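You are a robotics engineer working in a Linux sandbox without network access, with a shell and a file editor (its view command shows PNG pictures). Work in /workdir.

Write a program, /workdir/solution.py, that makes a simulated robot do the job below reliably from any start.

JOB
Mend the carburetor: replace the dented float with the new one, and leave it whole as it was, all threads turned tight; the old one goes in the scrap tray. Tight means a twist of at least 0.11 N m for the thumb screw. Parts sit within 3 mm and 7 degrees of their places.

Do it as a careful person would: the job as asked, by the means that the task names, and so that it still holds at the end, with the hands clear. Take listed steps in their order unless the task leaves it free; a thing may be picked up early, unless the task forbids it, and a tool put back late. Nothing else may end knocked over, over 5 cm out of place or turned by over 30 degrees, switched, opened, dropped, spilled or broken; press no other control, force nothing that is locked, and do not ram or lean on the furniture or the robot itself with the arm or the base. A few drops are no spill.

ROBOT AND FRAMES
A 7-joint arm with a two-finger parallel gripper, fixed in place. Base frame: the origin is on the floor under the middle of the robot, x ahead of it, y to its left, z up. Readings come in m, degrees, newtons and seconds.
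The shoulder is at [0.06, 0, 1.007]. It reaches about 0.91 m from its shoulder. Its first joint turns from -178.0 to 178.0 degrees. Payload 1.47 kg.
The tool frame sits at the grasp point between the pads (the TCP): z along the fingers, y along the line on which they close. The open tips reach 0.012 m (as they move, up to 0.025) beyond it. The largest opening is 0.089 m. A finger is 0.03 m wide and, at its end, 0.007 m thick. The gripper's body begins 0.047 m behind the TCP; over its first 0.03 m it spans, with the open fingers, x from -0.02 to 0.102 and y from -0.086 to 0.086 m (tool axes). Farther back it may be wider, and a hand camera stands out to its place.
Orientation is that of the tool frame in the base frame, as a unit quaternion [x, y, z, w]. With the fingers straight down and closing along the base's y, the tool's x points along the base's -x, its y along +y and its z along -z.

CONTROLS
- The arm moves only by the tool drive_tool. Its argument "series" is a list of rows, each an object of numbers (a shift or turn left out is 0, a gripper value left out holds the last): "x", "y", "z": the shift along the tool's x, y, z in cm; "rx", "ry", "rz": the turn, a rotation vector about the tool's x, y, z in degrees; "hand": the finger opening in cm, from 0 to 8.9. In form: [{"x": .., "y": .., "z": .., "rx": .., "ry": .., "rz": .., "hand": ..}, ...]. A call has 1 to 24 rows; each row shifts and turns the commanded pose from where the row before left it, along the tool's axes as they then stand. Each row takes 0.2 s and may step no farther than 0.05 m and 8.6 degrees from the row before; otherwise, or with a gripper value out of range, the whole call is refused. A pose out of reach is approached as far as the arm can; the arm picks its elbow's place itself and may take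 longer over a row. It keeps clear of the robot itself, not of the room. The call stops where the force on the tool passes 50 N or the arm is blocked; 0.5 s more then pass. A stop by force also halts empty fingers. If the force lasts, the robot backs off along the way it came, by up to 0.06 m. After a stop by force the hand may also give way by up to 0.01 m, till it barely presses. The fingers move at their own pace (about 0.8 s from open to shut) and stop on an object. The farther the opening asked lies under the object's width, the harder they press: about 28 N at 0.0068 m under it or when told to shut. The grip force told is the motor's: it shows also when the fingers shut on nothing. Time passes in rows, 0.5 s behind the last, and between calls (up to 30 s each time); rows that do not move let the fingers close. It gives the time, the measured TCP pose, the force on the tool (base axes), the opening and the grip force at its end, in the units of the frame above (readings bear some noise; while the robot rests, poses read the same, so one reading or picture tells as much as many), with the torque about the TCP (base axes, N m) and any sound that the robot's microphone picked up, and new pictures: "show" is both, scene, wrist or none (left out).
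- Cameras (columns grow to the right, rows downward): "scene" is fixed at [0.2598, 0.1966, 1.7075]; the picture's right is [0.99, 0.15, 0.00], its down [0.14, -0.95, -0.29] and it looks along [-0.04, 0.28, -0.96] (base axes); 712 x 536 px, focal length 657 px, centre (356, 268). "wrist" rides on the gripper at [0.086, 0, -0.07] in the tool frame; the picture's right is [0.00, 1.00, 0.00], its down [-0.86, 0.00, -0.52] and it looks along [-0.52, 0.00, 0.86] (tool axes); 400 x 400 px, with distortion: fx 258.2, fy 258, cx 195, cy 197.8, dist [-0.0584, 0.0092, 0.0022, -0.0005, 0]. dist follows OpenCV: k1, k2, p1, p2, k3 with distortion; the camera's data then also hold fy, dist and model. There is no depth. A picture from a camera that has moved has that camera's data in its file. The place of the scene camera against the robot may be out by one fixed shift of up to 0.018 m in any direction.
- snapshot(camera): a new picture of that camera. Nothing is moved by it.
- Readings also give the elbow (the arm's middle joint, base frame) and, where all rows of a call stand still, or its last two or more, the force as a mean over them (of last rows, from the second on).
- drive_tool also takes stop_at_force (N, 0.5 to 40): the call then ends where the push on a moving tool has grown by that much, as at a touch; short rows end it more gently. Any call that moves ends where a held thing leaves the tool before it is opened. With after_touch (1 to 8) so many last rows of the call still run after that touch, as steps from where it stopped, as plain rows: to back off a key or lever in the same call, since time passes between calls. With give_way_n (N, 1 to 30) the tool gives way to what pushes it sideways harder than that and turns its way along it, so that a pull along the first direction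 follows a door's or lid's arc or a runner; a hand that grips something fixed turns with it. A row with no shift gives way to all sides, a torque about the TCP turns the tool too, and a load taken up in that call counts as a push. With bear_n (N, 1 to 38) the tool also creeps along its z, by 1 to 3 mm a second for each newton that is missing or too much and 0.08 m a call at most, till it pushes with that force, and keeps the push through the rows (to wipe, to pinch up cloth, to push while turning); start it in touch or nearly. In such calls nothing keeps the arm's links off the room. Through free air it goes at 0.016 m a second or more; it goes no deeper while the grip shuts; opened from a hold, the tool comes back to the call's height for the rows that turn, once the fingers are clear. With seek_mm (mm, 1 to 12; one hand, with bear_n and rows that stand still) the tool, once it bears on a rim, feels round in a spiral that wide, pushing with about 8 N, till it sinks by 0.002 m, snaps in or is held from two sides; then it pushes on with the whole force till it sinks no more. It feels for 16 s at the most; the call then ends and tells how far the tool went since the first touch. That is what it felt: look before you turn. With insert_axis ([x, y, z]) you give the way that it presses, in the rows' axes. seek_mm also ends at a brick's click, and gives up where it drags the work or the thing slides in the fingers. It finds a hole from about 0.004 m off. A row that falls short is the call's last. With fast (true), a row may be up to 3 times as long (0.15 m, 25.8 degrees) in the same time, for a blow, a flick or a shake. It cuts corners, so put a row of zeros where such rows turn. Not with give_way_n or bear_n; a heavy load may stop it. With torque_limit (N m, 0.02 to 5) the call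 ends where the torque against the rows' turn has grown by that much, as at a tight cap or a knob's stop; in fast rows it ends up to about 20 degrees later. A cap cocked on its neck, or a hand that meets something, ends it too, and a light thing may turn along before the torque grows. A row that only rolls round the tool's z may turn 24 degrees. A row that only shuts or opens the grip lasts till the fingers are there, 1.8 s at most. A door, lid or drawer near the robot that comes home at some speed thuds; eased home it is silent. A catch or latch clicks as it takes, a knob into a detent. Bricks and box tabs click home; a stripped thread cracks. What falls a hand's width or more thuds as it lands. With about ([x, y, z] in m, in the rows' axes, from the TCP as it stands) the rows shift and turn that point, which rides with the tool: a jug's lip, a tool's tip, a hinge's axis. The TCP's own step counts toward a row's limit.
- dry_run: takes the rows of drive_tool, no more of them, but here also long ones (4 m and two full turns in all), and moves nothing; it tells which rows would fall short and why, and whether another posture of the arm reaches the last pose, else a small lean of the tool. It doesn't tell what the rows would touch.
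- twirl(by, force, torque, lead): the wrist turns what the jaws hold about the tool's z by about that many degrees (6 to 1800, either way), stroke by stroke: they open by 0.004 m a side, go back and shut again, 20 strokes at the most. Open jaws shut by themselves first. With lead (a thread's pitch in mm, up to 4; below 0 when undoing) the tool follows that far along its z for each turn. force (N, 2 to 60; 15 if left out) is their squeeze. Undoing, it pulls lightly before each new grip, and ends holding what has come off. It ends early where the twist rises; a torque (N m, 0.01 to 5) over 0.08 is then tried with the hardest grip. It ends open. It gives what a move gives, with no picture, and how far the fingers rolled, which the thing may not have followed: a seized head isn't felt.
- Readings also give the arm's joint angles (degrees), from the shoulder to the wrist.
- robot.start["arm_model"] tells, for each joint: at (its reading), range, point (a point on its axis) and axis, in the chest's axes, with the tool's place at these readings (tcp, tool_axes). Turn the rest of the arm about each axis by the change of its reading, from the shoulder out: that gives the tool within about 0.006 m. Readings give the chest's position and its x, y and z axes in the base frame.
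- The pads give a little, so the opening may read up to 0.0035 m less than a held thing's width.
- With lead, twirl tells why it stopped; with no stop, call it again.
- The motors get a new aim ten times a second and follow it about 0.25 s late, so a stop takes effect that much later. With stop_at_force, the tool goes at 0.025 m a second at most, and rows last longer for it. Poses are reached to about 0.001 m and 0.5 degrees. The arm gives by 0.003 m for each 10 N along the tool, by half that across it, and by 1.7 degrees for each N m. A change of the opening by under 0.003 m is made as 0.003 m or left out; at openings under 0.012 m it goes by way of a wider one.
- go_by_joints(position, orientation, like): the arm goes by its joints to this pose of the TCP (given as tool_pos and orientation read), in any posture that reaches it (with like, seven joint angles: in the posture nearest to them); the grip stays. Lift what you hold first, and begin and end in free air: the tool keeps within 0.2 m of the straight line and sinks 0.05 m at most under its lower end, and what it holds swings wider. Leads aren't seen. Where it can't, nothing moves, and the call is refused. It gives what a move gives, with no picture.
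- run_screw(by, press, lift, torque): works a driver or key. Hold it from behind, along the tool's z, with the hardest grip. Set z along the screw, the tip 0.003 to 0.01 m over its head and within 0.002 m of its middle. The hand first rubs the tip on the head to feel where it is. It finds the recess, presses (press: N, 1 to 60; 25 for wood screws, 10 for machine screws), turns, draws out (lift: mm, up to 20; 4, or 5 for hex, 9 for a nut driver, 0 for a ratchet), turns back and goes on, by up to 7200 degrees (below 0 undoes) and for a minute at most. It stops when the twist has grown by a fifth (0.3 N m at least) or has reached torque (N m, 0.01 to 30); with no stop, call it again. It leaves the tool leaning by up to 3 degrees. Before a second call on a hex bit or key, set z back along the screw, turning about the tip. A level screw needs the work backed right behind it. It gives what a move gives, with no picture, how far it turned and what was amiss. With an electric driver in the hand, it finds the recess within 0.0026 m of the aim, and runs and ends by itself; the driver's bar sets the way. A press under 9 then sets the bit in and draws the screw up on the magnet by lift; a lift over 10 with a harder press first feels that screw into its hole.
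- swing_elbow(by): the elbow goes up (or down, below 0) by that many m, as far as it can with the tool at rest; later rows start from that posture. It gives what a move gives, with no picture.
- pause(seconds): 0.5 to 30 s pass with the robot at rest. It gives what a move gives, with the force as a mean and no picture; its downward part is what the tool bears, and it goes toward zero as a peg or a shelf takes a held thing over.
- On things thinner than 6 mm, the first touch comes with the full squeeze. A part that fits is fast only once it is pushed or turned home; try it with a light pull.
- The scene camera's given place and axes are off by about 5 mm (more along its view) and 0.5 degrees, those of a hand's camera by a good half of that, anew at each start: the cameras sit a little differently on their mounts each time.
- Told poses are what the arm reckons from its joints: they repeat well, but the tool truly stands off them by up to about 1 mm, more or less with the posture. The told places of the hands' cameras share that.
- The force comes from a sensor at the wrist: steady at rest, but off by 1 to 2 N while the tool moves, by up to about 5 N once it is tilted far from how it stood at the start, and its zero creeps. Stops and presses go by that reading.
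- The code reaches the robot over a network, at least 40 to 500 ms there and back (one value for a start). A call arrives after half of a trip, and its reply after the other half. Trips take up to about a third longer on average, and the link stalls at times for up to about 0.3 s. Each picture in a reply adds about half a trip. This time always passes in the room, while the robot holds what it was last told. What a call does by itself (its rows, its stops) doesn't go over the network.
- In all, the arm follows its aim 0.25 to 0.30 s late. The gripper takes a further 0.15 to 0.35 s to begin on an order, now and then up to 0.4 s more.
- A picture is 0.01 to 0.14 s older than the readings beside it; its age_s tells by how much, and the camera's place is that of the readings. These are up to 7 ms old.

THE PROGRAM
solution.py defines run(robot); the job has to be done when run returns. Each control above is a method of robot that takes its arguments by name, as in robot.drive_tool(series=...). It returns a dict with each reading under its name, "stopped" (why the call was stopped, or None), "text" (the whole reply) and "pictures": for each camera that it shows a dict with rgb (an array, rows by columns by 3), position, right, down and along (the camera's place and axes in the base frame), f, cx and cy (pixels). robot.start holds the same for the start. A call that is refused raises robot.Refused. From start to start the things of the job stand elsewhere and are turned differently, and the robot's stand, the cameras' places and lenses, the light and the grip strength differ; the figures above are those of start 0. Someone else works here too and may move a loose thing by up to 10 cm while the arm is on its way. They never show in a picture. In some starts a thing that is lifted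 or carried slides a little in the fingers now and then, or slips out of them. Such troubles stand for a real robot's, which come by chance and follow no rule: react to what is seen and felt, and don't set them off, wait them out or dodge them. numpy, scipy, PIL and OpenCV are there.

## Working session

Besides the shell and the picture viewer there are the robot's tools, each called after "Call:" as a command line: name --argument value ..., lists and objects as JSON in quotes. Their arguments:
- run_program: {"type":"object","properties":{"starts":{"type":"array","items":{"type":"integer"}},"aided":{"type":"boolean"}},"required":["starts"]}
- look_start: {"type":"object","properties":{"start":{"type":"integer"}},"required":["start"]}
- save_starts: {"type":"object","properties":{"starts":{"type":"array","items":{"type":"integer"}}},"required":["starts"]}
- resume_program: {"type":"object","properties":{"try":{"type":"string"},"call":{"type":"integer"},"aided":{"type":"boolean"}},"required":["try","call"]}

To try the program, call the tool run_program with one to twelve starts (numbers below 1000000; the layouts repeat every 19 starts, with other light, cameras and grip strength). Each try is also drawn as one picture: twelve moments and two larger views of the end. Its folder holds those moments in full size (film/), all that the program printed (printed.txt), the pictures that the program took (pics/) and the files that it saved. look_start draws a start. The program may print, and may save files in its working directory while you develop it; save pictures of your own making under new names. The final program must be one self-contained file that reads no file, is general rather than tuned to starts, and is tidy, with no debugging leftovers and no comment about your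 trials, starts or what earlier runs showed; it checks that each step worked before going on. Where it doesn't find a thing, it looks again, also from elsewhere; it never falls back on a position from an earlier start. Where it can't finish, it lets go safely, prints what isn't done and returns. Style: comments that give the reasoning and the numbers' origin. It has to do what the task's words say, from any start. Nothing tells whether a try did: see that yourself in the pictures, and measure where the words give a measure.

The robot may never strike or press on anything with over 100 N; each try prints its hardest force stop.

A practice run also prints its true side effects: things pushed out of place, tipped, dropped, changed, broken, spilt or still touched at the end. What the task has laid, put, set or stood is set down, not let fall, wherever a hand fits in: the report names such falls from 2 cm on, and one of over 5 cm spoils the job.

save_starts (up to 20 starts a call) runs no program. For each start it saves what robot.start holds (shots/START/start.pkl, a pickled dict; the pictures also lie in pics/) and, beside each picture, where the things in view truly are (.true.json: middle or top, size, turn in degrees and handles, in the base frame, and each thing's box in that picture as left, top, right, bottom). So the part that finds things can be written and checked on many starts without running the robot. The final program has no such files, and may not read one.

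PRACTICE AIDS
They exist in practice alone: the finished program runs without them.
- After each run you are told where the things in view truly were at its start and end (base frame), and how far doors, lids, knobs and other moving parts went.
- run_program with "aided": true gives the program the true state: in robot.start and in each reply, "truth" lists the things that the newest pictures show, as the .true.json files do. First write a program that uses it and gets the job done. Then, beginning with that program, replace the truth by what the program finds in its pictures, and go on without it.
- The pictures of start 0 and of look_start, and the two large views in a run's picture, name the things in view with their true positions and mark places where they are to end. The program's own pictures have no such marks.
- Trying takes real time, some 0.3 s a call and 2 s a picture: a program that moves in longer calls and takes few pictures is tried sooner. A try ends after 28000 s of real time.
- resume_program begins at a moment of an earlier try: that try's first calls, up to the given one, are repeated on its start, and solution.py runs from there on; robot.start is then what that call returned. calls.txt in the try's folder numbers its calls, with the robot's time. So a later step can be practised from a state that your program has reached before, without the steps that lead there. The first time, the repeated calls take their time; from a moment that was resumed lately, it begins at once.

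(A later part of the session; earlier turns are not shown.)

```bash
cd /workdir && sed -n 1,340p src/70_handling.py
```

```text
# --------------------------------------------------------------------------
# Places where parts go
# --------------------------------------------------------------------------

class Seat:
    """A fitted place in a holder. The part begins to engage `entry` above it, and can slide in it along `slack`."""

    def __init__(self, holder, offset, entry, slack=None):
        self.holder, self.offset, self.entry, self.slack = holder, offset, entry, slack
        # Stopping less than halfway in tells a part that stands on the rim from one that is home.
        self.play = min(0.45 * entry, 4 * MM)

    def targets(self, work, thing):
        return thing.shape.alike(self.holder.pose @ self.offset)

    def holds(self, work, thing):
        # A little within the job's 3 mm and 7 degrees. Heights are seen less surely, and have been felt.
        gaps = [((thing.pose - T)[:3, 3], apart(thing.pose, T)[1]) for T in self.targets(work, thing)]
        return any(np.hypot(*gap[:2]) < 2.8 * MM and abs(gap[2]) < self.play
                   and (angle < 6 or thing.shape is SCREW and angle < 15) for gap, angle in gaps)


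class Thread(Seat):
    """A tapped hole. The screw is stood on the thread's start, and belongs all the way in and tight."""

    def __init__(self, body, hole):
        super().__init__(body, pose(*np.array(hole) * MM, SCREW_START_Z), 8 * MM)

    def rise(self, screw):
        """How far a screw in this hole stands above its tight place; infinite for one that is elsewhere."""
        local = inverse(self.holder.pose @ self.offset) @ screw.pose
        inside = np.hypot(*local[:2, 3]) < 4 * MM and local[2, 3] < 3 * MM and lean(local) < 20
        return local[2, 3] + SCREW_START_Z - SCREW_TIGHT_Z if inside else np.inf

    def holds(self, work, thing):
        return thing.tight and self.rise(thing) < self.play


class Bin:
    """The middle of the tray's floor, any way round and any way up."""

    # Whatever stops it lower than the rim (22 mm over the floor) is inside the tray.
    entry, play, slack = 0.0, 18 * MM, None

    def __init__(self, tray):
        self.holder = tray

    def targets(self, work, thing):
        rest = frame(thing.shape.settled(work.pose_of(thing))[1][:3, :3], np.zeros(3))
        return [thing.shape.stood(self.holder.pose @ pose(yaw=yaw) @ rest, work.bench.z + TRAY_FLOOR)
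                for yaw in range(0, 360, 30)]

    def holds(self, work, thing):
        points = place(inverse(self.holder.pose) @ thing.pose, thing.shape.points)
        return (np.abs(points[:, :2]) < (64 * MM, 49 * MM)).all() and points[:, 2].min() < 12 * MM


class Parking:
    """Any bare place on the bench, upright and square to the carburetor."""

    holder, entry, play, slack = None, 0.0, 12 * MM, None

    def targets(self, work, thing):
        half_size = np.abs(thing.shape.points[:, :2]).max()
        return [thing.shape.stood(frame(work.bench.frame[:3, :3], spot), work.bench.z)
                for spot in work.bench.free_spots(half_size)]

    def holds(self, work, thing):
        return abs(thing.shape.bottom(thing.pose) - work.bench.z) < 3 * MM


class Layover(Parking):
    """One pose on the bench, from which a part is taken up again in another grip."""

    def __init__(self, T):
        self.pose = T

    def targets(self, work, thing):
        return [self.pose]


class Anywhere(Parking):
    """Any bare place on the bench, leaning as it does in the fingers. It is let go wherever it first touches."""

    # Turned in the fingers, the air horn can hang this much lower than is believed.
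    play = 60 * MM

    def targets(self, work, thing):
        axes = frame(work.pose_of(thing)[:3, :3], np.zeros(3))
        return [thing.shape.stood(pose(*spot, yaw=yaw) @ axes, work.bench.z)
                for spot in work.bench.free_spots(np.abs(thing.shape.points).max()) for yaw in range(0, 360, 60)]


class Tipping(Layover):
    """The air horn is stood on one edge, leaning 55 degrees; its upper edge is then let down on the lower finger."""

    play, opening = Anywhere.play, 50 * MM

    def __init__(self, flat, edge):
        hinge = pose(yaw=edge) @ pose(-60 * MM)
        super().__init__(flat @ hinge @ pose(pitch=-55) @ inverse(hinge))
        # Opening the fingers lets it sink by 11 degrees. The hand follows its arc, then draws out from under it.
        arc = [place(flat @ hinge @ pose(pitch=-angle), (0.12, 0, 0)) for angle in (44, 29, 14)]
        self.flat, self.strokes = flat, [*np.diff(arc, axis=0), (flat @ hinge)[:3, :3] @ (0.035, 0, 0.002)]


# --------------------------------------------------------------------------
# Picking up and putting down
# --------------------------------------------------------------------------

# A hand at a part: what it costs, the part's pose, how far the fingers can open, how far they must keep aside.
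Hold = namedtuple("Hold", "cost pose opening aside")
# One move of a thing: in which grip, the holds at its start and end, and to which place.
Move = namedtuple("Move", "thing grip start end goal")
# Tilted further from upright, the hand's body comes down to the bench.
MAX_TILT = 63.0
# Offsets at which a part is offered to its seat. The seats have 0.5 to 1 mm of play, and the aim is good to 2 mm.
SEARCH = np.array([(0, 0), (0, 1.3), (0, -1.3), (1.3, 0), (-1.3, 0)]) * MM


class Planner(Workplace):
    """Chooses grips and places."""

    def __init__(self, arm):
        super().__init__(arm)
        # Tool poses that the arm was found not to reach, or that have proved of no use.
        self.unreachable = []

    def pose_of(self, thing):
        return self.arm.tool @ self.in_hand if thing is self.held else thing.pose

    def threaded(self, thing):
        return thing.shape is SCREW and any(np.isfinite(Thread(self.body, hole).rise(thing)) for hole in SCREW_HOLES)

    def awkwardness(self, tool):
        """Upright hands with the camera away from the robot are best. Within 0.2 m of its middle a wrist meets it."""
        tilt = 180 - lean(tool)
        if tilt > MAX_TILT or abs(tool[2, 1]) > 0.65:
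            return np.inf
        twist, radius = abs(self.arm.twist(tool)), self.arm.wrist_radius(tool)
        gaps = [apart(tool, T) for T in self.unreachable]
        if twist > MAX_TWIST or radius < 0.2 or any(length < 0.04 and angle < 20 for length, angle in gaps):
            return np.inf
        return tilt + 0.05 * twist + 0.3 * max(twist - 110, 0) + 200 * max(0.28 - radius, 0)

    def strain(self, tool):
        """The wrist's strain at a pose, or above it at the height at which the hand passes over the carburetor."""
        return max(self.arm.strain(T) for T in (tool, at_height(tool, self.bench.frame[2, 3] + 0.09)))

    def best_hold(self, poses, tool_on_part, width):
        """The cheapest of a part's poses at which the hand has room, or None."""
        best = None
        for cost, k in sorted((self.awkwardness(T @ tool_on_part) + 0.01 * k, k) for k, T in enumerate(poses)):
            if cost >= (best.cost if best else np.inf):
                break
            # The fingers open by 6 mm a side where they can. The bowl leaves them only 2.5 mm, and that only in
            # its middle; from there they push a part that lies a little off into line.
            in_bowl = np.abs(place(self.bench.local, poses[k][:3, 3])).max() < 0.05
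            for gap, aside in [(12, 0), (8, 0), (5, 0)] + [(5, aside) for aside in (1.5, -1.5, 3, -3) if in_bowl]:
                opening, extra = int(round(width / MM)) + gap, 12 - gap + 15 * abs(aside)
                tool = poses[k] @ tool_on_part @ frame(np.eye(3), aside * MM * Y)
                if self.bench.has_room(tool, opening):
                    total = cost + extra + self.strain(tool)
                    if total < (best.cost if best else np.inf):
                        best = Hold(total, poses[k], opening * MM, aside * MM)
                    break
        return best

    def direct(self, thing, T, goal, targets):
        """The best move that takes a thing from the pose T to one of the goal's targets, or None."""
        if not targets:
            return None
        best, best_cost = None, np.inf
        starts, choice = thing.shape.alike(T), grips(thing.shape, askew=False)
        if isinstance(goal, Thread) or self.threaded(thing):
            # A screw is turned about the tool's axis, so it must be on it.
            choice = [g for g in choice if lean(g.tool) > 179 and np.hypot(*g.tool[:2, 3]) < 0.1 * MM]

        # No grip can cost less than its two tilts, which spares trying most of them.
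        fingers = np.array([grip.tool[:3, 2] for grip in choice])
        tilts = np.array([np.degrees(np.arccos(np.clip(-fingers @ np.array(poses)[:, 2, :3].T, -1, 1))).min(axis=1)
                          for poses in (starts, targets)])
        bounds = np.where(tilts.max(axis=0) > MAX_TILT, np.inf, tilts.sum(axis=0) + [grip.cost for grip in choice])
        for k in np.argsort(bounds):
            if bounds[k] >= best_cost:
                break
            grip = choice[k]
            start = self.best_hold(starts, grip.tool, grip.width)
            end = start and self.best_hold(targets, grip.tool, grip.width)
            if end and grip.cost + start.cost + end.cost < best_cost:
                best, best_cost = Move(thing, grip, start, end, goal), grip.cost + start.cost + end.cost
        return best

    def takes(self, shape, lying, askew=False):
        """The grips that can take a shape as it lies, each with its hold, cheapest first."""
        poses = shape.alike(lying)
        pairs = [(grip, self.best_hold(poses, grip.tool, grip.width)) for grip in grips(shape, askew=askew)]
        return sorted((pair for pair in pairs if pair[1]), key=lambda pair: pair[0].cost + pair[1].cost)

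    def detour(self, thing, lying, goal, targets):
        """A move from the pose `lying` to a layover on the bench from which the goal is nearer at hand, or None."""
        shape, options = thing.shape, []
        way_up, _, tip = shape.settled(lying)
        way_up = way_up if tip < 20 else len(shape.ups)
        # Close to the robot the wrist is nearly straight, which leaves few grips to choose from.
        spots = sorted((spot for spot in self.bench.free_spots(np.abs(shape.points).max() + 0.01, 8)
                        if np.linalg.norm(spot - lying[:3, 3]) > 0.03),
                       key=lambda spot: self.strain(hand_down(spot, self.arm.azimuth(spot))))[:3]
        # Grips that differ only in how deep or how far aside they take it share their layovers.
        picks = {}
        for grip, start in self.takes(shape, lying):
            picks.setdefault(rounded(grip.tool[:3, :3]), []).append((grip, start))
        for group in picks.values():
            grip, start = group[0]
            for tilt, roll in [(t, 0) for t in range(-15, 61, 15)] + [(0, 40), (0, -40)]:
                T = hand_down(np.zeros(3), 0, tilt) @ pose(roll=roll) @ frame(grip.tool[:3, :3].T, np.zeros(3))
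                k, rest, tip = shape.settled(T)
                # Let go, it tips onto its broadest face from 45 degrees, and onto a narrow one from about 25.
                if tip > (16 if k else 31) or 0 < k >= way_up:
                    continue
                for (rank, spot), twist in itertools.product(enumerate(spots), (0, 45, -45, 90, -90, 135, -135)):
                    there = pose(*spot, yaw=self.arm.azimuth(spot) + twist)
                    cost = grip.cost + start.cost + self.awkwardness(there @ T @ grip.tool) + 2 * tip + 5 * rank
                    options.append((500 * k + cost, k, group, shape.stood(there @ T, self.bench.z),
                                    shape.stood(there @ rest, self.bench.z)))
        hopeless = set()
        for _, k, group, T, rest in sorted(options, key=lambda option: option[0]):
            for grip, start in group if rounded(rest) not in hopeless and len(hopeless) < 15 else []:
                end = self.best_hold([T], grip.tool, grip.width)
                if end and self.leads_on(thing, rest, goal, targets, k > 0):
                    return Move(thing, grip, start, end, Layover(T))
                if end:
                    hopeless.add(rounded(rest))
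                    break
        return None

    def set_aside(self, thing, suits):
        """A move of a thing, in any grip, to some other place where the way it comes to rest suits; or None."""
        shape = thing.shape
        self.bench.furnish(self.others())
        places = Anywhere().targets(self, thing)
        self.bench.furnish(self.others(thing))
        takes = self.takes(shape, thing.pose) or self.takes(shape, thing.pose, askew=True)
        for T in places:
            ends = ((grip, start, self.best_hold(shape.alike(T), grip.tool, grip.width)) for grip, start in takes[:20])
            grip, start, end = next((option for option in ends if option[2]), [None] * 3)
            if end and suits(shape.stood(shape.settled(T)[1], self.bench.z)):
                return Move(thing, grip, start, end, Layover(end.pose))
        return None

    def righting(self, horn):
        """A move that takes the fallen air horn by an edge that its throat leaves free and lays it upright; or None."""
        takes = [(edge, grip, self.best_hold([horn.pose], grip.tool, grip.width))
                 for edge in (0, 180, -90) for grip in edge_grips(edge)]
        flats = [pose(*spot, yaw=yaw) for spot in self.bench.free_spots(0.075) for yaw in range(0, 360, 30)]
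        for edge, grip, start in sorted((t for t in takes if t[2]), key=lambda take: take[1].cost + take[2].cost):
            ends = [(self.best_hold([goal.pose], grip.becomes.tool, grip.becomes.width), goal)
                    for goal in (Tipping(flat, edge) for flat in flats)]
            for end, goal in sorted((pair for pair in ends if pair[0]), key=lambda pair: pair[0].cost):
                way = [shifted(goal.pose @ grip.becomes.tool, by) for by in np.cumsum(goal.strokes, axis=0)]
                if all(self.bench.has_room(tool, round(goal.opening / MM)) for tool in way):
                    return Move(horn, grip, start, end, goal)
        return None

    def stroke(self, thing):
        """The first and last pose in which the shut fingers push a thing towards the open, or None."""
        points, options = place(thing.pose, part_points(thing.shape)), []
        bottom, top = points[:, 2].min(), points[:, 2].max()
        self.bench.furnish(self.others(thing))
        ways = self.bench.ways_out(thing.pose[:3, 3], bottom)
        for side, tilt, roll in itertools.product(range(0, 360, 15), range(-30, 46, 15), (0, 20, -20)):
            tool = hand_down(thing.pose[:3, 3], side, tilt) @ pose(roll=roll) @ pose(z=-fingertip_reach(0))
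            cost = self.awkwardness(tool) + self.strain(tool)
            # The lower and the more squarely they meet it, the more surely it goes along.
            options += [(cost + 20 * high + 20 * abs(aside) - gain / MM, tool, shift, high, aside)
                        for (shift, gain), high, aside in itertools.product(ways, (0.2, 0.45, 0.7), (0, 1, -1))
                        if np.isfinite(cost)]
        for _, tool, shift, high, aside in sorted(options, key=lambda option: option[0]):
            ahead, level = unit(shift), bottom + high * (top - bottom)
            across, fingers = np.cross(UP, ahead), place(tool, hand_points(0, True))
            sink = level - fingers[:, 2].min()
            fingers, met = fingers[fingers[:, 2] + sink < top], points[points[:, 2] > level - 2 * MM]
            back = (fingers @ ahead).max() - (met @ ahead).min() + 3 * MM
            first = shifted(tool, sink * UP - back * ahead + aside * np.ptp(fingers @ across) / 2 * across)
            last = shifted(first, shift + 3 * MM * ahead)
            if all(self.bench.has_room(between(first, last, share), 0) for share in np.linspace(0, 1, 9)):
                return first, last
        return None

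    def leads_on(self, thing, lying, goal, targets, by_detour=True):
        return self.direct(thing, lying, goal, targets) or by_detour and self.detour(thing, lying, goal, targets)

    def moves(self, thing, goal):
        """Moves that get a thing to its goal or nearer to it, best first; None for a kind that has no room."""
        self.bench.furnish(self.others(thing))
        if self.threaded(thing):
            thing.pose = pose(*thing.pose[:3, 3])
        if thing is self.horn and lean(thing.pose) > 60:
            yield self.righting(thing)
        # A screw that cannot be taken from straight above is first stood in the block. The slanted fingers then
        # reach below its head, so it is let go when it is half way in.
        for goal in [goal] + ([self.free_hole(thing, 7 * MM)] if thing.shape is SCREW else []):
            targets = goal.targets(self, thing)
            yield self.direct(thing, thing.pose, goal, targets)
        if self.threaded(thing):
            return
        yield self.detour(thing, thing.pose, goal, targets)
        # A thing that is hemmed in or lies the wrong way round goes where it is handier, or a neighbour makes room.
        yield self.set_aside(thing, lambda rest: self.leads_on(thing, rest, goal, targets))
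        for other in self.neighbours(thing):
            if other.shape.pinches:
                yield self.set_aside(other, lambda rest: True)

    def plan(self, thing, goal):
        """The best move for a thing that the arm can really make, or None."""
        self.unwind()
        for _ in range(12):
            move = next(filter(None, self.moves(thing, goal)), None)
            if move is None:
                break
            start, end = move.start.pose @ move.grip.tool, move.end.pose @ (move.grip.becomes or move.grip).tool
            way = [self.above(start), start, self.above(start), self.above(end), end]
            if self.arm.reaches(way):
                return move
            self.unreachable.append(end if self.arm.reaches(way[:2]) else start)
        return None

    def low_way(self, start, goal):
        """The poses by way of which the hand stays low over open bench, clear of its edge and of the leaflet."""
        bench = self.bench
        bench.furnish(self.others())
        # Turning the hand takes longer than the whole way, so that is done at the lower end, on the spot.
        axes = max(start, goal, key=lambda T: T[2, 3])[:3, :3]
        grid = itertools.product(np.arange(-0.26, 0.27, 0.02), np.arange(bench.front + 0.09, 0.09, 0.02), [BENCH_Z])
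        tools = [frame(axes, point) for point in (start[:3, 3], goal[:3, 3], *place(bench.frame, list(grid)))]
        points = at_height_all(np.array([T[:3, 3] for T in tools]), bench.z)
        # A place's risk is how much higher than elsewhere the hand must pass there. What falls onto something else
        # or within 60 mm of it is harder to get back, which counts as up to 50 mm more.
        rises = np.array([np.isinf(self.awkwardness(T)) - self.clearance(T) for T in tools[2:]])
        risk, (column, row) = np.zeros_like(bench.heights), bench.cells(points[2:]).T
```

```bash
cd /workdir && sed -n 341,680p src/70_handling.py
```

```text
        risk[row, column] = rises - rises.min()
        room = cv2.distanceTransform(np.uint8(bench.heights < bench.z + 1 * MM), cv2.DIST_L2, 5) * bench.CELL
        # What falls down the air horn's throat is lost. No place is free of risk, least of all for a screw: it rolls.
        risk += 0.3 * (bench.heights > bench.frame[2, 3] + 0.03) + (0.08 if self.held.shape is SCREW else 0.02)
        risk = cv2.dilate(risk, np.ones((25, 25))) + np.interp(room, (0, 0.06), (0.05, 0))
        # A leg's worst place sets its height all along, and a bend counts as 40 mm of way.
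        legs = points - points[:, None]
        along = points[:, None, None] + np.linspace(0, 1, 16)[:, None] * legs[:, :, None]
        column, row = bench.cells(along.reshape(-1, 3)).T
        worst = risk[row, column].reshape(along.shape[:3]).max(axis=2)
        costs = (np.linalg.norm(legs, axis=2) + 0.04) * worst
        onward = dijkstra(costs, directed=False, indices=1, return_predecessors=True)[1]
        way = [0]
        while way[-1] != 1:
            way.append(onward[way[-1]])
        return [tools[k] for k in way if np.isfinite(self.awkwardness(tools[k]))]

    def free_hole(self, screw, short=0.0):
        """The hole in the block that is farther from the other screw, to be entered all the way or stopping short."""
        other = self.screws[screw is self.screws[0]]
        seats = [Seat(self.block, pose(*np.array(hole) * MM, SCREW_PARKED_Z + short), 14 * MM - short)
                 for hole in BLOCK_HOLES]
        return max(seats, key=lambda seat: apart(self.block.pose @ seat.offset, other.pose)[0])


class Handler(Planner):
    """Moves things from where they are to where they should be."""

    def __init__(self, arm):
        super().__init__(arm)
        # The grip on the held thing, and its pose in the tool frame before any sliding.
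        self.grip, self.as_taken = None, None

    def pick(self, thing, grip, hold):
        arm, around = self.arm, grip.tool @ pose(y=hold.aside)
        thing.pose = hold.pose
        # The fingers come down from above, but onto the edge of a plate along their own length.
        before = pose(z=-0.03 if grip.becomes else 0.0)
        self.set_fingers(hold.opening)
        self.travel(self.above(thing.pose @ around @ before))
        self.confirm(thing, arm.look())
        goal = thing.pose @ around
        arm.feel(at_height(goal @ before, arm.aim[2, 3]))
        if arm.feel(goal @ before, force=5) or grip.becomes and arm.feel(goal, force=5):
            # A touch just short of the goal is what the thing lies on.
            if arm.tool[2, 3] > goal[2, 3] + 2.5 * MM:
                thing.known = False
                raise Missed(f"the hand met something beside the {thing.shape.name}")
            arm.feel(shifted(arm.aim, 0.5 * MM * UP), force=14)
        self.confirm(thing, arm.look())
        goal = at_height(thing.pose @ around, arm.aim[2, 3])
        if apart(arm.tool, goal)[0] > 1 * MM:
            arm.feel(goal, force=5)

        arm.shut()
        held = grip.becomes or grip
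        if not held.width - 4 * MM < arm.opening < grip.width + 2.5 * MM:
            thing.known = False
            arm.open(hold.opening)
            raise Missed(f"the fingers did not close on the {thing.shape.name}")
        threaded = self.threaded(thing)
        if threaded:
            # Twirling also brings the tool's axis onto the screw's.
            self.unscrew(thing)
            thing.pose = arm.tool @ inverse(grip.tool)
        # The pads square the part up and centre it between them; its place along them stays as it was seen.
        self.held, self.grip, arm.held_width = thing, held, held.width
        off = (inverse(arm.tool) @ thing.pose - inverse(grip.tool))[:3, 3]
        self.in_hand = self.as_taken = shifted(inverse(held.tool), off * (1, 0, 1))
        if threaded:
            # Twirling leaves the hand wound up. It is turned back while the screw's tip is still in the air horn.
            arm.move(frame(goal[:3, :3], arm.tool[:3, 3]))
        # A part that catches on something pulls; the air horn alone weighs 4.4 N.
        taken_at = arm.aim
        if arm.feel(self.above(arm.aim, 0.008), force=14):
            arm.feel(taken_at, force=14)
            thing.known = False
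            self.let_go(hold.opening)
            raise Missed(f"the {thing.shape.name} is caught")

    def push_out(self, thing):
        """Pushes a thing that cannot be gripped where it lies."""
        arm, stroke = self.arm, None if self.threaded(thing) else self.stroke(thing)
        if stroke is None:
            raise OutOfReach(f"there is no way to take the {thing.shape.name}")
        self.set_fingers(0.0)
        with suppress(OutOfReach):
            self.travel(self.above(stroke[0]))
            if not arm.feel(stroke[0], force=5) and not arm.feel(stroke[1], force=8):
                return
        self.unreachable.append(stroke[0])

    def regard(self, view):
        """Measures whether the held thing has slid or turned in the fingers."""
        thing, tool = self.held, self.arm.tool
        taken, blockers = tool @ self.as_taken, self.blockers(thing)
        level = unit(np.cross(UP, tool[:3, 1]))
        axes = np.column_stack([level, tool[:3, 1], np.cross(level, tool[:3, 1])])
        slid, turned = [max((fit(thing.shape, shifted(taken, down * axes[:, 2]), [view], PINCHED * only, axes,
                                 blockers=blockers) for down in (0, 5 * MM, 10 * MM)), key=lambda f: f.support)
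                        for only in ((1, 1, 1, 1, 0.01, 1), 1)]
        # One picture leaves a part's place unsure by 2 mm, by more along the sight line, and its turn by 3 degrees.
        found = turned if turned.support > max(slid.support + 0.15, 0.7) and apart(turned.pose, taken)[1] > 4 else slid
        if found.support > 0.4:
            length, angle = apart(found.pose, taken)
            across = np.linalg.norm(np.cross((found.pose - taken)[:3, 3], unit(taken[:3, 3] - view.eye)))
            changed = length > 2.2 * MM and across > 1.3 * MM or angle > 4
            self.in_hand = inverse(tool) @ found.pose if changed else self.as_taken.copy()
            self.in_hand[1, 3] = self.as_taken[1, 3]

    def carry(self, goal):
        """Travels with the held thing, keeping low: should it slip, it neither bounces far nor falls into something."""
        for bend in self.low_way(self.arm.aim, goal):
            with suppress(OutOfReach):
                self.travel(self.above(bend))
        self.travel(goal)

    def put(self, goal):
        """Sets the held thing down at the goal and lets go. Raises Trouble, still holding it, if that fails."""
        arm, thing = self.arm, self.held
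        self.bench.furnish(self.others())
        # The planned grip had room. If a millimetre's difference seems to take that away, touch will tell.
        targets, width = goal.targets(self, thing), self.grip.width
        hold = self.best_hold(targets, inverse(self.in_hand), width) or self.best_hold(targets, self.grip.tool, width)
        if hold is None:
            raise Cramped(f"there is no room to put the {thing.shape.name} down")
        target = hold.pose
        try:
            self.carry(self.above(shifted(target @ inverse(self.in_hand), (goal.entry + 0.02) * UP)))
        except OutOfReach:
            self.unreachable.append(target @ inverse(self.in_hand))
            raise
        target = self.take_aim(target, goal)
        touched = arm.feel(shifted(target @ inverse(self.in_hand), (goal.entry + 6 * MM) * UP), force=5)
        if touched and not isinstance(goal, (Anywhere, Tipping)):
            self.distrust(goal, target)
            raise Stuck(f"the {thing.shape.name} met something on its way down")
        for aside in SEARCH if isinstance(goal, Seat) else SEARCH[:1]:
            target = self.take_aim(target, goal)
            if self.lower(shifted(target, self.bench.frame[:3, :2] @ aside), goal):
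                break
        else:
            self.distrust(goal, target)
            raise Stuck(f"the {thing.shape.name} does not go down into its place")
        thing.pose = target
        if goal.slack is not None:
            # Feeling for the seat may have pushed it along its slack.
            along = target[:3, :3] @ goal.slack
            off = along @ (target - self.pose_of(thing))[:3, 3]
            if abs(off) > 1 * MM:
                arm.feel(shifted(arm.aim, off * along + 0.5 * MM * UP), force=8)
        if isinstance(goal, Thread):
            # A screw that has slid or turned in the fingers is gripped anew where it stands.
            true_grip = frame(target[:3, :3], np.r_[self.pose_of(thing)[:2, 3], target[2, 3]]) @ inverse(self.as_taken)
            length, angle = apart(arm.tool, true_grip)
            if length > 3 * MM or angle > 4:
                self.held = None
                arm.open(hold.opening)
                arm.feel(true_grip)
            self.screw_in(thing)
        if isinstance(goal, Tipping):
            self.held, thing.pose = None, goal.flat
            arm.open(goal.opening)
            for shift in goal.strokes:
                arm.feel(shifted(arm.aim, shift), force=8)
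        self.let_go(max(hold.opening, arm.opening))

    def take_aim(self, target, goal):
        """Looks at the held thing and at a loose holder, which may have shifted; returns the target as it now lies."""
        view = self.arm.look()
        self.regard(view)
        if goal.holder not in (self.block, self.tray):
            return target
        before = goal.holder.pose
        self.confirm(goal.holder, view)
        return goal.holder.pose @ inverse(before) @ target

    def distrust(self, goal, target):
        """After a failure to put something there, a place on the bench is given up, a loose holder measured anew."""
        if goal.holder is None:
            self.bench.shun(target[:3, 3], 0.04)
        elif goal.holder is not self.body:
            goal.holder.known = False

    def lower(self, target, goal):
        """Lowers the held thing until it rests; returns whether it got down to the target, else lifts it again."""
        arm = self.arm

        def gap():
            return self.pose_of(self.held)[2, 3] - target[2, 3]

        tool = target @ inverse(self.in_hand)
        arm.feel(at_height(tool, max(arm.aim[2, 3], tool[2, 3] + goal.entry + 3 * MM)), force=8)
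        at_rest, deepest = arm.force, tool[2, 3] - 4 * MM
        # The second push is firmer, since a light one also ends at a mere graze.
        for force in (3, 6, 3, 3):
            arm.feel(at_height(arm.aim, deepest), force=force, creep=0.03)
            push = (arm.force - at_rest) * (1, 1, 0)
            if gap() < goal.play:
                break
            # A slope pushes it towards the middle of its seat.
            if np.linalg.norm(push) > 1.0:
                arm.feel(shifted(arm.aim, 0.7 * MM * unit(push)), force=8)
            elif force > 3:
                break
        if gap() > goal.play:
            self.regard(arm.look())
        if gap() > goal.play and isinstance(goal, Seat):
            arm.seek(3 * MM)
        if gap() < goal.play:
            return True
        arm.feel(shifted(arm.aim, (goal.entry + 3 * MM - min(gap(), goal.entry)) * UP), force=12)
        return False

    def let_go(self, opening):
        self.held = None
        self.arm.open(opening)
        self.back_off()

    def back_off(self):
        """Rises straight up until the hand is clear of everything."""
        clear = self.above(self.arm.aim, 0.008)
        if apart(clear, self.arm.aim)[0] > 1 * MM:
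            self.arm.feel(clear, force=14)

    def check(self, thing, goal):
        """Looks at a thing from three sides; returns whether it is at the goal."""
        point = thing.middle()
        distance = 0.16 + np.ptp(thing.shape.points, axis=0).max() / 2
        first = np.copysign(65, self.arm.twist(self.arm.aim))
        # Slanting views tell heights best, but a float lies deep in the bowl or the tray.
        tilt = 12 if thing in (self.old_float, self.new_float) else 0
        views = [self.look_at(point, twist, tilt + (0 if twist else 10), distance) for twist in (first, 0, -first)]
        if goal.holder in (self.block, self.tray):
            self.refit(goal.holder, views)
        found = self.refine(thing, thing.pose, views, [thing.pose])
        thing.known = merit(found) > self.FOUND
        if thing.known:
            thing.pose = found.pose
        return thing.known and goal.holds(self, thing)

    def find_again(self, thing):
        """Locates a thing, and what stood or stands close by it: that may have been moved with it, or knocked."""
        nearby = [] if thing.pose is None else self.neighbours(thing)
        self.locate(thing)
        for other in dict.fromkeys(nearby + self.neighbours(thing)):
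            with suppress(Lost):
                self.locate(other)

    def bring(self, thing, goal):
        """Gets a thing to a goal and sees it there, starting over from wherever it is after any mishap."""
        move, place_to, troubles, failures, doubts = None, goal, [], 0, 0
        self.unreachable = []
        for _ in range(20):
            try:
                self.recover()
                for holder in {goal.holder, place_to.holder} & {self.block, self.tray}:
                    if not holder.known:
                        self.locate(holder)
                if self.held is None:
                    # The mishap may have come only after the thing was set down.
                    if thing.known and goal.holds(self, thing) and self.check(thing, goal):
                        return
                    if not thing.known:
                        self.find_again(thing)
                        if goal.holds(self, thing):
                            return
                    move = self.plan(thing, goal)
                    if move is None:
                        # A second look may show a way to grip it; only then is it pushed.
                        thing.known, doubts = False, doubts + 1
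                        if doubts > 1:
                            self.push_out(thing)
                        continue
                    place_to, failures = move.goal, 0
                    self.pick(move.thing, move.grip, move.start)
                moved = self.held
                self.put(place_to)
                if moved is not thing:
                    self.locate(moved)
                elif place_to is not goal:
                    thing.known = False
                elif self.check(thing, goal):
                    return
            except Trouble as trouble:
                troubles.append(str(trouble))
                if isinstance(trouble, Lost) or troubles.count(troubles[-1]) > 3:
                    raise
                if isinstance(trouble, Missed) and troubles.count(troubles[-1]) > 1:
                    self.unreachable.append(move.start.pose @ move.grip.tool)
                # Twice stuck in one grip, the part may not sit in the fingers as believed: it is taken up afresh.
                failures += isinstance(trouble, (Stuck, OutOfReach))
                if isinstance(trouble, Cramped) or failures == 2:
                    place_to = self.free_hole(thing) if isinstance(place_to, Thread) else Anywhere()
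                    failures = 0
        raise Trouble(f"the {thing.shape.name} could not be brought to its place")

    def recover(self):
        """Brings the hand and what is known of the held thing into a state from which to start over."""
        if self.held and not self.arm.held_width:
            # It is first looked for on whatever lies straight below.
            thing, T = self.held, self.pose_of(self.held)
            self.bench.furnish(self.others())
            thing.pose = shifted(T, -max(self.bench.clearance(T[None, :3, 3]) - 0.01, 0.0) * UP)
            thing.known, self.held = False, None
        self.back_off()

    def strokes(self, turns, **options):
        """One spell of twirling. Returns the turns made and why it stopped early, if it did."""
        arm, height = self.arm, self.arm.tool[2, 3]
        made, why = arm.twirl(turns, SCREW_PITCH, **options)
        if not why:
            # Near the last joint's end the hand creeps up the screw, so it is put back in height and turned back.
            back = pose(yaw=np.copysign(60, arm.reply["joint angles"][6]))[:3, :3] @ arm.tool[:3, :3]
            arm.move(at_height(frame(back, arm.tool[:3, 3]), height - made * SCREW_PITCH))
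        return made, why

    def unscrew(self, screw):
        """Turns the gripped screw out. It comes free after 6.5 turns; a spell manages two or three."""
        screw.tight, turns = False, 0.0
        while turns > -10:
            made, why = self.strokes(-5)
            if "come off" in why:
                return
            turns += min(made, -1)
        screw.known = False
        raise Trouble("the thumb screw does not come out")

    def screw_in(self, screw):
        """Turns the held screw in until it is tight. After 8.5 turns the fingertips would near the air horn."""
        self.held, left = None, 8.5
        while left > 0.2 and not screw.tight:
            made, why = self.strokes(min(left, 5), torque=TIGHT)
            screw.tight = "rose to the torque asked" in why
            screw.pose = shifted(screw.pose, -made * SCREW_PITCH * UP)
            left -= max(made, 0.5)
```

```bash
cd /workdir && cat dev/t53.py dev/t54.py dev/t55.py dev/rep.py dev/debug.py; ls runs | tail -20; ls runs/048_start126 | head -20
```

```text
import sys,time,json,os,warnings; warnings.simplefilter('ignore'); args=sys.argv[1:]; sys.argv=['x']
exec(open('dev/rep.py').read())
def clean_run(run):
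    """views of a try with the clean build, and a Repair with its map"""
    num=lambda f:int(os.path.basename(f).split('_')[0]); P={}
    for f in sorted(glob.glob(f'runs/{run}/pics/*wrist.png'),key=num):
        j=json.load(open(f[:-3]+'json')); j['rgb']=cv2.imread(f)[...,::-1].copy(); P[num(f)]=j
    mount=inverse(hand_down(np.zeros(3),0))  # placeholder
    R=np.column_stack([Y,np.cross(CAMERA_LOOKS,Y),CAMERA_LOOKS]); mount=frame(R,CAMERA_AT)
    ks=[k for k in P if k>0][1:10]; wood=bench_colour([P[k] for k in ks])
    mk=lambda k,c:View(P[k],wood,camera_pose(P[k])@c,camera_pose(P[k])@inverse(mount),.088)
    c=calibrate([mk(k,np.eye(4)) for k in ks]); V={k:mk(k,c) for k in P}
    rough=spot_carburetor(V[ks[0]]); C=fit(HORN,rough,[V[k] for k in ks[1:]],LEVEL,reaches=(12,8,6,4,3,2.5)).pose
    a=Arm.__new__(Arm); a.shoulder=np.array([.06,0,1.007]); a.opening=.088; a.held_width=None; a.aim=a.tool=hand_down([.4,0,1.1],1.234); a.reply={'joint angles':[0]*7}; a.wound_up=lambda:False; a.reaches=lambda p:True
    w=Repair(a); w.bench=Bench(C,[V[k] for k in ks]); w.body.pose=C; w.body.known=True
    return w,V
def ds(T,w): L=inverse(w.bench.frame)@T; return '%s up %s'%((L[:3,3]*1000).round(),L[2,:3].round(2))
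if __name__=='__main__' and args==['go']:
    w,V=clean_run('045_start129'); C=w.bench.frame; print([np.round(u,2) for u in HORN.ups])
    w.block.pose=C@pose(.171,.096,BENCH_Z); w.block.known=True
    for s,h in zip(w.screws,BLOCK_HOLES): s.pose=w.block.pose@pose(h[0]*MM,0,.03); s.known=True
    for n in (548,557,573,1099,1102,1078):
        t=time.time(); F=w.search(w.horn,V[n],w.bench.z,HORN.ups,2); print(n,'%.1fs'%(time.time()-t),[(ds(f.pose,w),round(merit(f),2)) for f in F[:3]])
    point=np.array([.515,-.263,.78]); ims=[]
    for ns in ([548,551,554],[1102,1105,1108],[560,570,1099]):
        t=time.time(); f=w.recognise(w.horn,point,[V[n] for n in ns]); print(ns,ds(f.pose,w),merit(f),f[1:],Thing(HORN,f.pose).middle(),'%.1fs'%(time.time()-t)); ims+=[draw(V[n],[(HORN,f.pose)],size=300) for n in ns]
    D,V=load('043_start116'); w=state('043_start116',3); w.horn.pose=None; w.horn.known=False
    for n in (152,161,174):
        F=w.search(w.horn,V[byn(D,n)],w.bench.z,HORN.ups,2); print(n,[(ds(f.pose,w),round(merit(f),2)) for f in F[:3]])
    vs=[V[byn(D,n)] for n in (152,155,158)]; f=w.recognise(w.horn,place(w.bench.frame,(-.23,-.03,-.095)),vs); print(ds(f.pose,w),merit(f)); ims+=[draw(v,[(HORN,f.pose)],size=300) for v in vs]
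    mont(ims,6,'v/m.png',1,['']*len(ims))
import sys; A=sys.argv; sys.argv=['x']
exec(open('dev/t53.py').read())
def pl(w):
    w.bench.furnish(w.others(w.horn)); h=w.horn
    takes=[(e,g,w.best_hold([h.pose],g.tool,g.width)) for e in (0,180,-90) for g in edge_grips(e)]
    print('takes',[(e,g.cost,round(s.cost)) for e,g,s in takes if s][:12]); print([place(w.bench.local,s).round(3)[:2] for s in w.bench.free_spots(.07,10)])
    t=time.time(); m=w.righting(h)
    print(type(m.goal).__name__,m.grip.cost,m.start.cost,m.start.opening,m.end.cost,desc(m.start.pose@m.grip.tool,w.bench.frame),desc(m.end.pose@m.grip.becomes.tool,w.bench.frame),desc(m.end.pose,w.bench.frame),time.time()-t) if m else print(None)
w,V=clean_run('045_start129'); C=w.bench.frame
w.block.pose=C@pose(.171,.096,BENCH_Z); w.block.known=True
for s,h in zip(w.screws,BLOCK_HOLES): s.pose=w.block.pose@pose(h[0]*MM,0,.03); s.known=True
f=w.recognise(w.horn,np.array([.515,-.263,.78]),[V[n] for n in (548,551,554)]); print(merit(f)); w.horn.pose=f.pose
pl(w)
D,V=load('043_start116'); w=state('043_start116',3); w.horn.pose=None; w.horn.known=False
vs=[V[byn(D,n)] for n in (152,155,158)]; f=w.recognise(w.horn,place(w.bench.frame,(-.23,-.03,-.095)),vs); print(ds(f.pose,w),merit(f)); w.horn.pose=f.pose; pl(w)
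for g in list(edge_grips(0))[:21]:
    W=int(round(g.width/MM))
    print(g.cost,W,[float(round(1000*min(s.distance(place(g.tool,hand_points(W+d))).min() for s in HORN.solids),1)) for d in (-6,-3,0,5,12)],float(round(1000*min(s.distance(place(g.becomes.tool,hand_points(8))).min() for s in HORN.solids),1)))
import sys; A=sys.argv; sys.argv=['x']
exec(open('dev/t53.py').read())
D,V=load('043_start116'); w=state('043_start116',3); w.horn.pose=None; w.horn.known=False
vs=[V[byn(D,n)] for n in (152,155,158)]; f=w.recognise(w.horn,place(w.bench.frame,(-.23,-.03,-.095)),vs); w.horn.pose=f.pose; w.bench.furnish(w.others(w.horn))
print(place(w.bench.local,w.arm.shoulder),desc(w.tray.pose,w.bench.frame))
for e in (0,180,-90):
  for g in edge_grips(e):
    T=f.pose@g.tool
    if 180-lean(T)<60:
        P=place(T,hand_points(round(g.width/MM)+8)); c,r=w.bench.cells(P).T; k=(P[:,2]-w.bench.heights[r,c]).argmin()
        print(e,g.cost,desc(T,w.bench.frame),'awk %.0f strain %.0f clear %.1f'%(w.awkwardness(T),w.strain(T),1000*w.bench.clearance(P)),place(w.bench.local,P[k]).round(3),'tw %.0f rad %.2f'%(w.arm.twist(T),w.arm.wrist_radius(T)))
exec(open('dev/off.py').read())
SH={s.name:s for s in (BODY,HORN,SCREW,BAFFLE,NEW_FLOAT,OLD_FLOAT,BLOCK,TRAY)}
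def load(run):
    D=pickle.load(open(f'runs/{run}/shots.pkl','rb'))
    V=[View(p['pic'],D['wood'].get(p['cam'],bench_colour([p['pic']])),camera_pose(p['pic'])@(D['correction'] if p['cam']=='wrist' else np.eye(4)),p['tool'] if p['cam']=='wrist' else None,p['w']) for p in D['pics']]
    return D,V
def byn(D,n): return [i for i,p in enumerate(D['pics']) if p['n']==n][0]
def show(run,ns,whole=False,cols=4,size=400):
    D,V=load(run); idx=[byn(D,n) for n in ns]
    mont([draw(V[i],[(SH[a],T) for a,T in D['pics'][i]['fits']],whole=whole,size=size) for i in idx],cols,'v/m.png',1,[f"{n} {D['pics'][i]['tag']}" for n,i in zip(ns,idx)])
def state(run,k,opening=.05):
    st=pickle.load(open(f'runs/{run}/state{k}.pkl','rb')); a=Arm.__new__(Arm); a.shoulder=np.array([.06,0,1.007]); a.opening=opening; a.held_width=None; a.aim=a.tool=hand_down([.4,0,1.1],1.234); a.reply={'joint angles':[0]*7}; a.wound_up=lambda:False; a.reaches=lambda p:True
    w=Repair(a); b=w.bench=Bench.__new__(Bench); b.front=-.214; b.__dict__.update(st['bench']); b.bulk=[Solid(place(b.frame,c)) for c in b.BULK]; b.heights=b.fixed
    for t,x in zip(w.things+[w.body],st['things']): t.__dict__.update(x)
    return w
if __name__=='__main__' and len(sys.argv)>2:
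    show(sys.argv[1],eval(sys.argv[2]),len(sys.argv)>3 and sys.argv[3]=='w',size=int(sys.argv[4]) if len(sys.argv)>4 else 400)
def remap(w):
    """restamps the carburetor of an old state with the present FITTINGS"""
    b=w.bench; C=b.frame; a=np.arange(1000)*MM-.5; m=(np.abs(a)[None,:]<.095)&(np.abs(a)[:,None]<.1); b.fixed=b.fixed.copy(); b.fixed[m]=b.z
    for c in b.FITTINGS+[BODY.solids[0].points]: b.stamp(b.fixed,place(C,c),2)
    for d in BODY.solids[1:]: b.stamp(b.fixed,place(C,d.points),1)
    cv2.fillPoly(b.fixed,[b.cells(place(C,box(-38.4,38.4,-50.4,-1,0,0)[[0,2,6,4]]))],float(C[2,3]-30.5*MM)); return w
def dropstate(run,trial):
    w=remap(state(run,2)); T=pickle.load(open(f'runs/{run}/drop{trial}.pkl','rb'))
    for t,x in zip(w.things+[w.body],T): t.__dict__.update(x)
    return w
def simulate(w,t,goal,n=8):
    seq=[]
    for _ in range(n):
        try: m=w.plan(t,goal)
        except Trouble: m=None
        if m is None: return seq+['FAIL']
        a,b=m.start.pose@m.grip.tool,m.end.pose@m.grip.tool
        seq.append(type(m.goal).__name__[:3]+('*' if m.thing is not t else '')+'%d/%d s%d/%d'%(180-lean(a),180-lean(b),w.strain(a),w.strain(b)))
        if m.goal is goal: return seq
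        P=m.end.pose; m.thing.pose=P if isinstance(m.goal,Seat) else m.thing.shape.stood(m.thing.shape.settled(P)[1],w.bench.z)
    return seq+['FAIL']


# ======== development logging (not in the final build) ========
import pickle as _pk, time as _tm, traceback as _tb, os as _os, warnings as _w; _w.simplefilter("ignore")
_LOG=open('log.txt','w'); _S={'n':0,'clock':0,'pics':[],'truth':{},'work':None,'depth':0}
np.set_printoptions(precision=1,suppress=True,linewidth=220)
def _log(*a): print(f"{_S['n']:4d} {_S['clock']:6.1f}"+'  '*_S['depth'],*a,file=_LOG,flush=True)
def _d(T,ref=None):
    if T is None: return 'None'
    w=_S['work']
    if ref is None: ref=w.bench.frame if w and w.bench else np.eye(4)
    T=inverse(ref)@T; return '[%.1f %.1f %.1f | %.1f %.1f %.1f]'%(*(T[:3,3]*1000),*Rotation.from_matrix(T[:3,:3]).as_euler('ZYX',degrees=True))
class _Proxy:
    def __init__(s,r): s.r=r; s.start=r.start; s.Refused=r.Refused
    def __getattr__(s,name):
        def call(**kw):
            try: o=getattr(s.r,name)(**kw)
            except s.Refused as e: _log('REFUSED',name,str(e)[:150]); raise
            _S['n']+=1; _S['clock']=o.get('clock',_S['clock'])
            if 'show' in kw:
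                p=o['pictures'][kw['show']]
                _S['pics'].append(dict(pic=p,tool=frame(Rotation.from_quat(o['orientation']).as_matrix(),o['tool_pos']),w=o['grip_width'],cam=kw['show'],truth=o.get('truth'),n=_S['n'],tag=_S.get('step',''),fits=[]))
                t=o.get('truth'); t=t['things'] if isinstance(t,dict) else t
                _S['truth']=t or []
                _log('PIC',len(_S['pics'])-1)
            elif name=='dry_run': 'would fall short' in o and _log('dry',o['text'][:150])
            else:
                T=frame(Rotation.from_quat(o['orientation']).as_matrix(),o['tool_pos'])
                _log(name[:5],len(kw.get('series',[])),{k:v for k,v in kw.items() if k not in('series','position','orientation','like')} or '',_d(T),'F',o['contact_force'],'w',o['grip_width'],'J',' '.join('%.0f'%j for j in o['joint angles']),(o['stopped'] or '')[:90],
                     {k:v for k,v in o.items() if k not in('clock','tool_pos','orientation','contact_force','grip_width','joint angles','stopped','text','pictures','truth','elbow','chest position','chest axes','mean force','stops so far','stopped in row 2',"joints allow a turn about the tool's z of")+(('ft_torque','grip_force') if name!='twirl' else ())} or '')
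            return o
        return call
def _truth(thing,T=None):
    w=_S['work']; nm={'baffle':'bowl baffle'}.get(thing.shape.name,thing.shape.name)
    c=[x for x in _S['truth'] if x['name']==nm and 'centre' in x]
    if not c or not w.bench or (thing.pose is None and T is None): return ''
    T=w.pose_of(thing) if T is None else T
    x=min(c,key=lambda x:np.linalg.norm(np.array(x['centre'])-T[:3,3]))
    m=place(T,(thing.shape.points.min(0)+thing.shape.points.max(0))/2)
    return 'TRUTH-est %s yaw %.0f tilt %s'%((np.array(x['centre'])-m)@w.bench.frame[:3,:3]*1000,wrap(x['yaw']-bearing(w.bench.frame[:3,0])),x.get('tilt'))
def _wrap(cls,name,after=None):
    f=getattr(cls,name)
    def g(self,*a,**k):
        lab=name+' '+' '.join(x.shape.name if isinstance(x,Thing) else type(x).__name__ for x in a if isinstance(x,(Thing,Seat,Bin,Parking)))
        if after is None: _log('>',lab); _S['step']=lab
        _S['depth']+=1; t=_tm.process_time()
        try: r=f(self,*a,**k)
        except Exception as e:
            _S['depth']-=1
            if not hasattr(e,'told'): _log('!!',lab,type(e).__name__,e); e.told=1
            raise
        _S['depth']-=1
        if after: _log('=',lab,after(self,r,*a),'cpu %.1f'%(_tm.process_time()-t) if _tm.process_time()-t>.5 else '')
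        return r
    setattr(cls,name,g)
_fit0=fit
def fit(shape,T,views,*a,**k):
    f=_fit0(shape,T,views,*a,**k); _S['last']=f; _S.setdefault('fits',[]).append(f); del _S['fits'][:-6]; return f
def _mark(views,thing,T):
    if T is not None:
      for p in _S['pics'][-len(views):]: p['fits'].append((thing.shape.name,T))
def _f(f): return 'sup %.2f seen %.2f col %.2f'%(f.support,f.seen,f.colour)
_wrap(Repair,'lower',lambda s,r,t,g:f'{r} gap {1000*(s.pose_of(s.held)[2,3]-t[2,3]):.1f} target {_d(t)}')
for _n in ('bring','pick','put','check','locate','survey','push_out','unscrew','screw_in'): _wrap(Repair,_n)
_wrap(Repair,'refit',lambda s,r,t,v,*a:(_mark(v,t,_S['last'].pose),f"{r} {_d(_S['last'].pose)} {_f(_S['last'])} {_truth(t)}")[1])
def _conf(s,t,v,f=Repair.confirm):
    b=t.pose
    try: f(s,t,v)
    finally:
        F=_S['last']; _mark([v],t,F.pose); _log('= confirm',t.shape.name,t.known,_d(b),'d',(F.pose-b)[:3,3]@s.bench.frame[:3,:3]*1000,'%.1f'%apart(b,F.pose)[1],_f(F),_truth(t))
Repair.confirm=_conf
_wrap(Repair,'regard',lambda s,r,v:(_mark([v],s.held,s.arm.tool@s.in_hand),f"{_d(s.in_hand,np.eye(4))} taken {_d(s.as_taken,np.eye(4))} {_rg(s)} {_truth(s.held)}")[1])
def _rg(s):
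    o=[]
    for L in (_S['fits'][:3],_S['fits'][3:]):
        f=max(L,key=lambda f:f.support); D=inverse(s.arm.tool)@f.pose
        o.append('(%.2f %s %.1f)'%(f.support,(D-s.as_taken)[:3,3]*1000,np.degrees(turn_vector(D[:3,:3]@s.as_taken[:3,:3].T)[1])))
    return ' '.join(o)
_wrap(Repair,'refine',lambda s,r,t,T,v,*a:(_mark(v,t,r.pose),f"{_d(r.pose)} {_f(r)} {_truth(t,r.pose)}")[1])
_wrap(Repair,'search',lambda s,r,t,*a:' '.join(_d(f.pose)+'%.2f'%merit(f) for f in r[:2]))
_wrap(Repair,'recognise',lambda s,r,t,p,v:f"{_d(r.pose)} {merit(r):.2f}")
_wrap(Repair,"stroke",lambda s,r,t:r and _d(r[0])+_d(r[1]))
_wrap(Repair,"plan",lambda s,r,t,g:r and f"{r.thing.shape.name if r.thing is not t else str()} grip {_d(r.grip.tool,np.eye(4))} cost {r.grip.cost}+{r.start.cost:.0f}+{r.end.cost:.0f} tool {_d(r.start.pose@r.grip.tool)} to {_d(r.end.pose@r.grip.tool)} open {r.start.opening} -> {type(r.goal).__name__}")
_run0=run
def _save():
    w=_S['work']; _pk.dump(dict(pics=_S['pics'],correction=w.arm.correction,wood=w.arm.wood,C=w.bench.frame if w.bench else None),open('shots.pkl','wb'))
_steps0=Repair.steps
RESUME=None
def _steps(self):
    _S['work']=self; out=[]; L=_steps0(self); first=0
    if RESUME:
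        st=_pk.load(open(RESUME,'rb')); first=st['k']; _S['n']=st['n']+_S.get('extra',0)
        self.arm.correction,self.arm.wood=st['correction'],st['wood']
        b=self.bench=Bench.__new__(Bench); b.front=-.214; b.__dict__.update(st['bench']); b.bulk=[Solid(place(b.frame,c)) for c in b.BULK]; b.furnish([])
        for t,x in zip(self.things+[self.body],st['things']): t.__dict__.update(x)
    for k,(name,f) in enumerate(L):
        def g(f=f,k=k,name=name):
            if k:
                _pk.dump(dict(k=k,n=_S['n'],correction=self.arm.correction,wood=self.arm.wood,bench={a:v for a,v in self.bench.__dict__.items() if a not in('bulk','heights','padded')},things=[{a:v for a,v in t.__dict__.items() if a!='shape'} for t in self.things+[self.body]]),open(f'state{k}.pkl','wb'))
            _S['k']=k; _log('#### STEP',k,name); f()
            if k==0: _log('cal',_d(self.arm.correction,np.eye(4)),'C',_d(self.body.pose,np.eye(4)),[(t.shape.name,_d(t.pose)) for t in (self.tray,self.block,self.new_float)])
        out.append((name,g))
    return out[first:LAST]
LAST=None
Repair.steps=_steps
def run(robot):
    P=_Proxy(robot)
    if RESUME:
        P.start=dict(robot.start)
        if 'tool_pos' not in P.start: P.start.update(robot.pause(seconds=0.5)); _S['extra']=1
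        if 'arm_model' not in P.start: P.start['arm_model']={'point':[[0.06,0,0]]}
    if DROPS: _plan_faults(robot)
    try: _run0(P)
    except Exception: _log(_tb.format_exc()); print(_tb.format_exc()[-600:])
    finally: _save()
# ---- fault injection: DROPS={step name fragment or number: share of the carry}; chosen by the start's clock-free hash
DROPS=None
def _plan_faults(robot):
    import zlib
    rng=np.random.default_rng(zlib.crc32(robot.start['pictures']['scene']['rgb'].tobytes())+FAULT_SEED)
    steps=rng.choice(DROPS,size=min(N_DROPS,len(DROPS)),replace=False) if DROPS else []
    _S['drops']={int(k):rng.uniform(0.05,1) for k in steps}; _log('faults',_S['drops'])
FAULT_SEED=0; N_DROPS=2
_carry0,_move0=Repair.carry,Arm.move
def _carry(self,goal):
    k=_S.get('k')
    if k in _S.get('drops',{}):
        u=_S['drops'].pop(k); P=np.array([T[:3,3] for T in [self.arm.aim]+self.low_way(self.arm.aim,goal)+[goal]])
        _S['fuse']=u*(np.linalg.norm(np.diff(P[:,:2],axis=0),axis=1).sum()+abs(P[0,2]-P[-1,2]))
    try: _carry0(self,goal)
    finally: _S['fuse']=None
def _move(arm,goal,step=0.04,opening=None):
    if _S.get('fuse') is not None:
        L=apart(arm.aim,goal)[0]
        if L<_S['fuse']: _S['fuse']-=L
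        else:
            P=arm.path(arm.aim,goal,step); at=int(_S['fuse']/L*len(P)); _S['fuse']=None; where=P[at]
            P=P[:at+2]
            while len(P)>20: arm.follow(P[:10]); P=P[10:]; at-=10
            rows=arm.rows(P); rows[max(at-1,0)]['hand']=float(100*(arm.held_width+0.012))
            _log('INJECT drop',_S['work'].held.shape.name,_d(where)); arm.robot.drive_tool(series=rows)
            arm.note(arm.robot.drive_tool(series=[{'hand':0.0}]),P[-1])
            arm.held_width=None; raise Trouble('it slipped out of the fingers')
    return _move0(arm,goal,step,opening)
Repair.carry,Arm.move=_carry,_move
043_start118
043_start119
043_start120
044_start115
044_start116
044_start119
044_start120
044_start121
044_start122
044_start123
044_start124
044_start125
044_start126
044_start127
044_start128
045_start129
045_start130
046_start129
047_start129
048_start126
calls.txt
drop0.pkl
film
film.png
log.txt
pics
printed.txt
shots.pkl
solution.py
```

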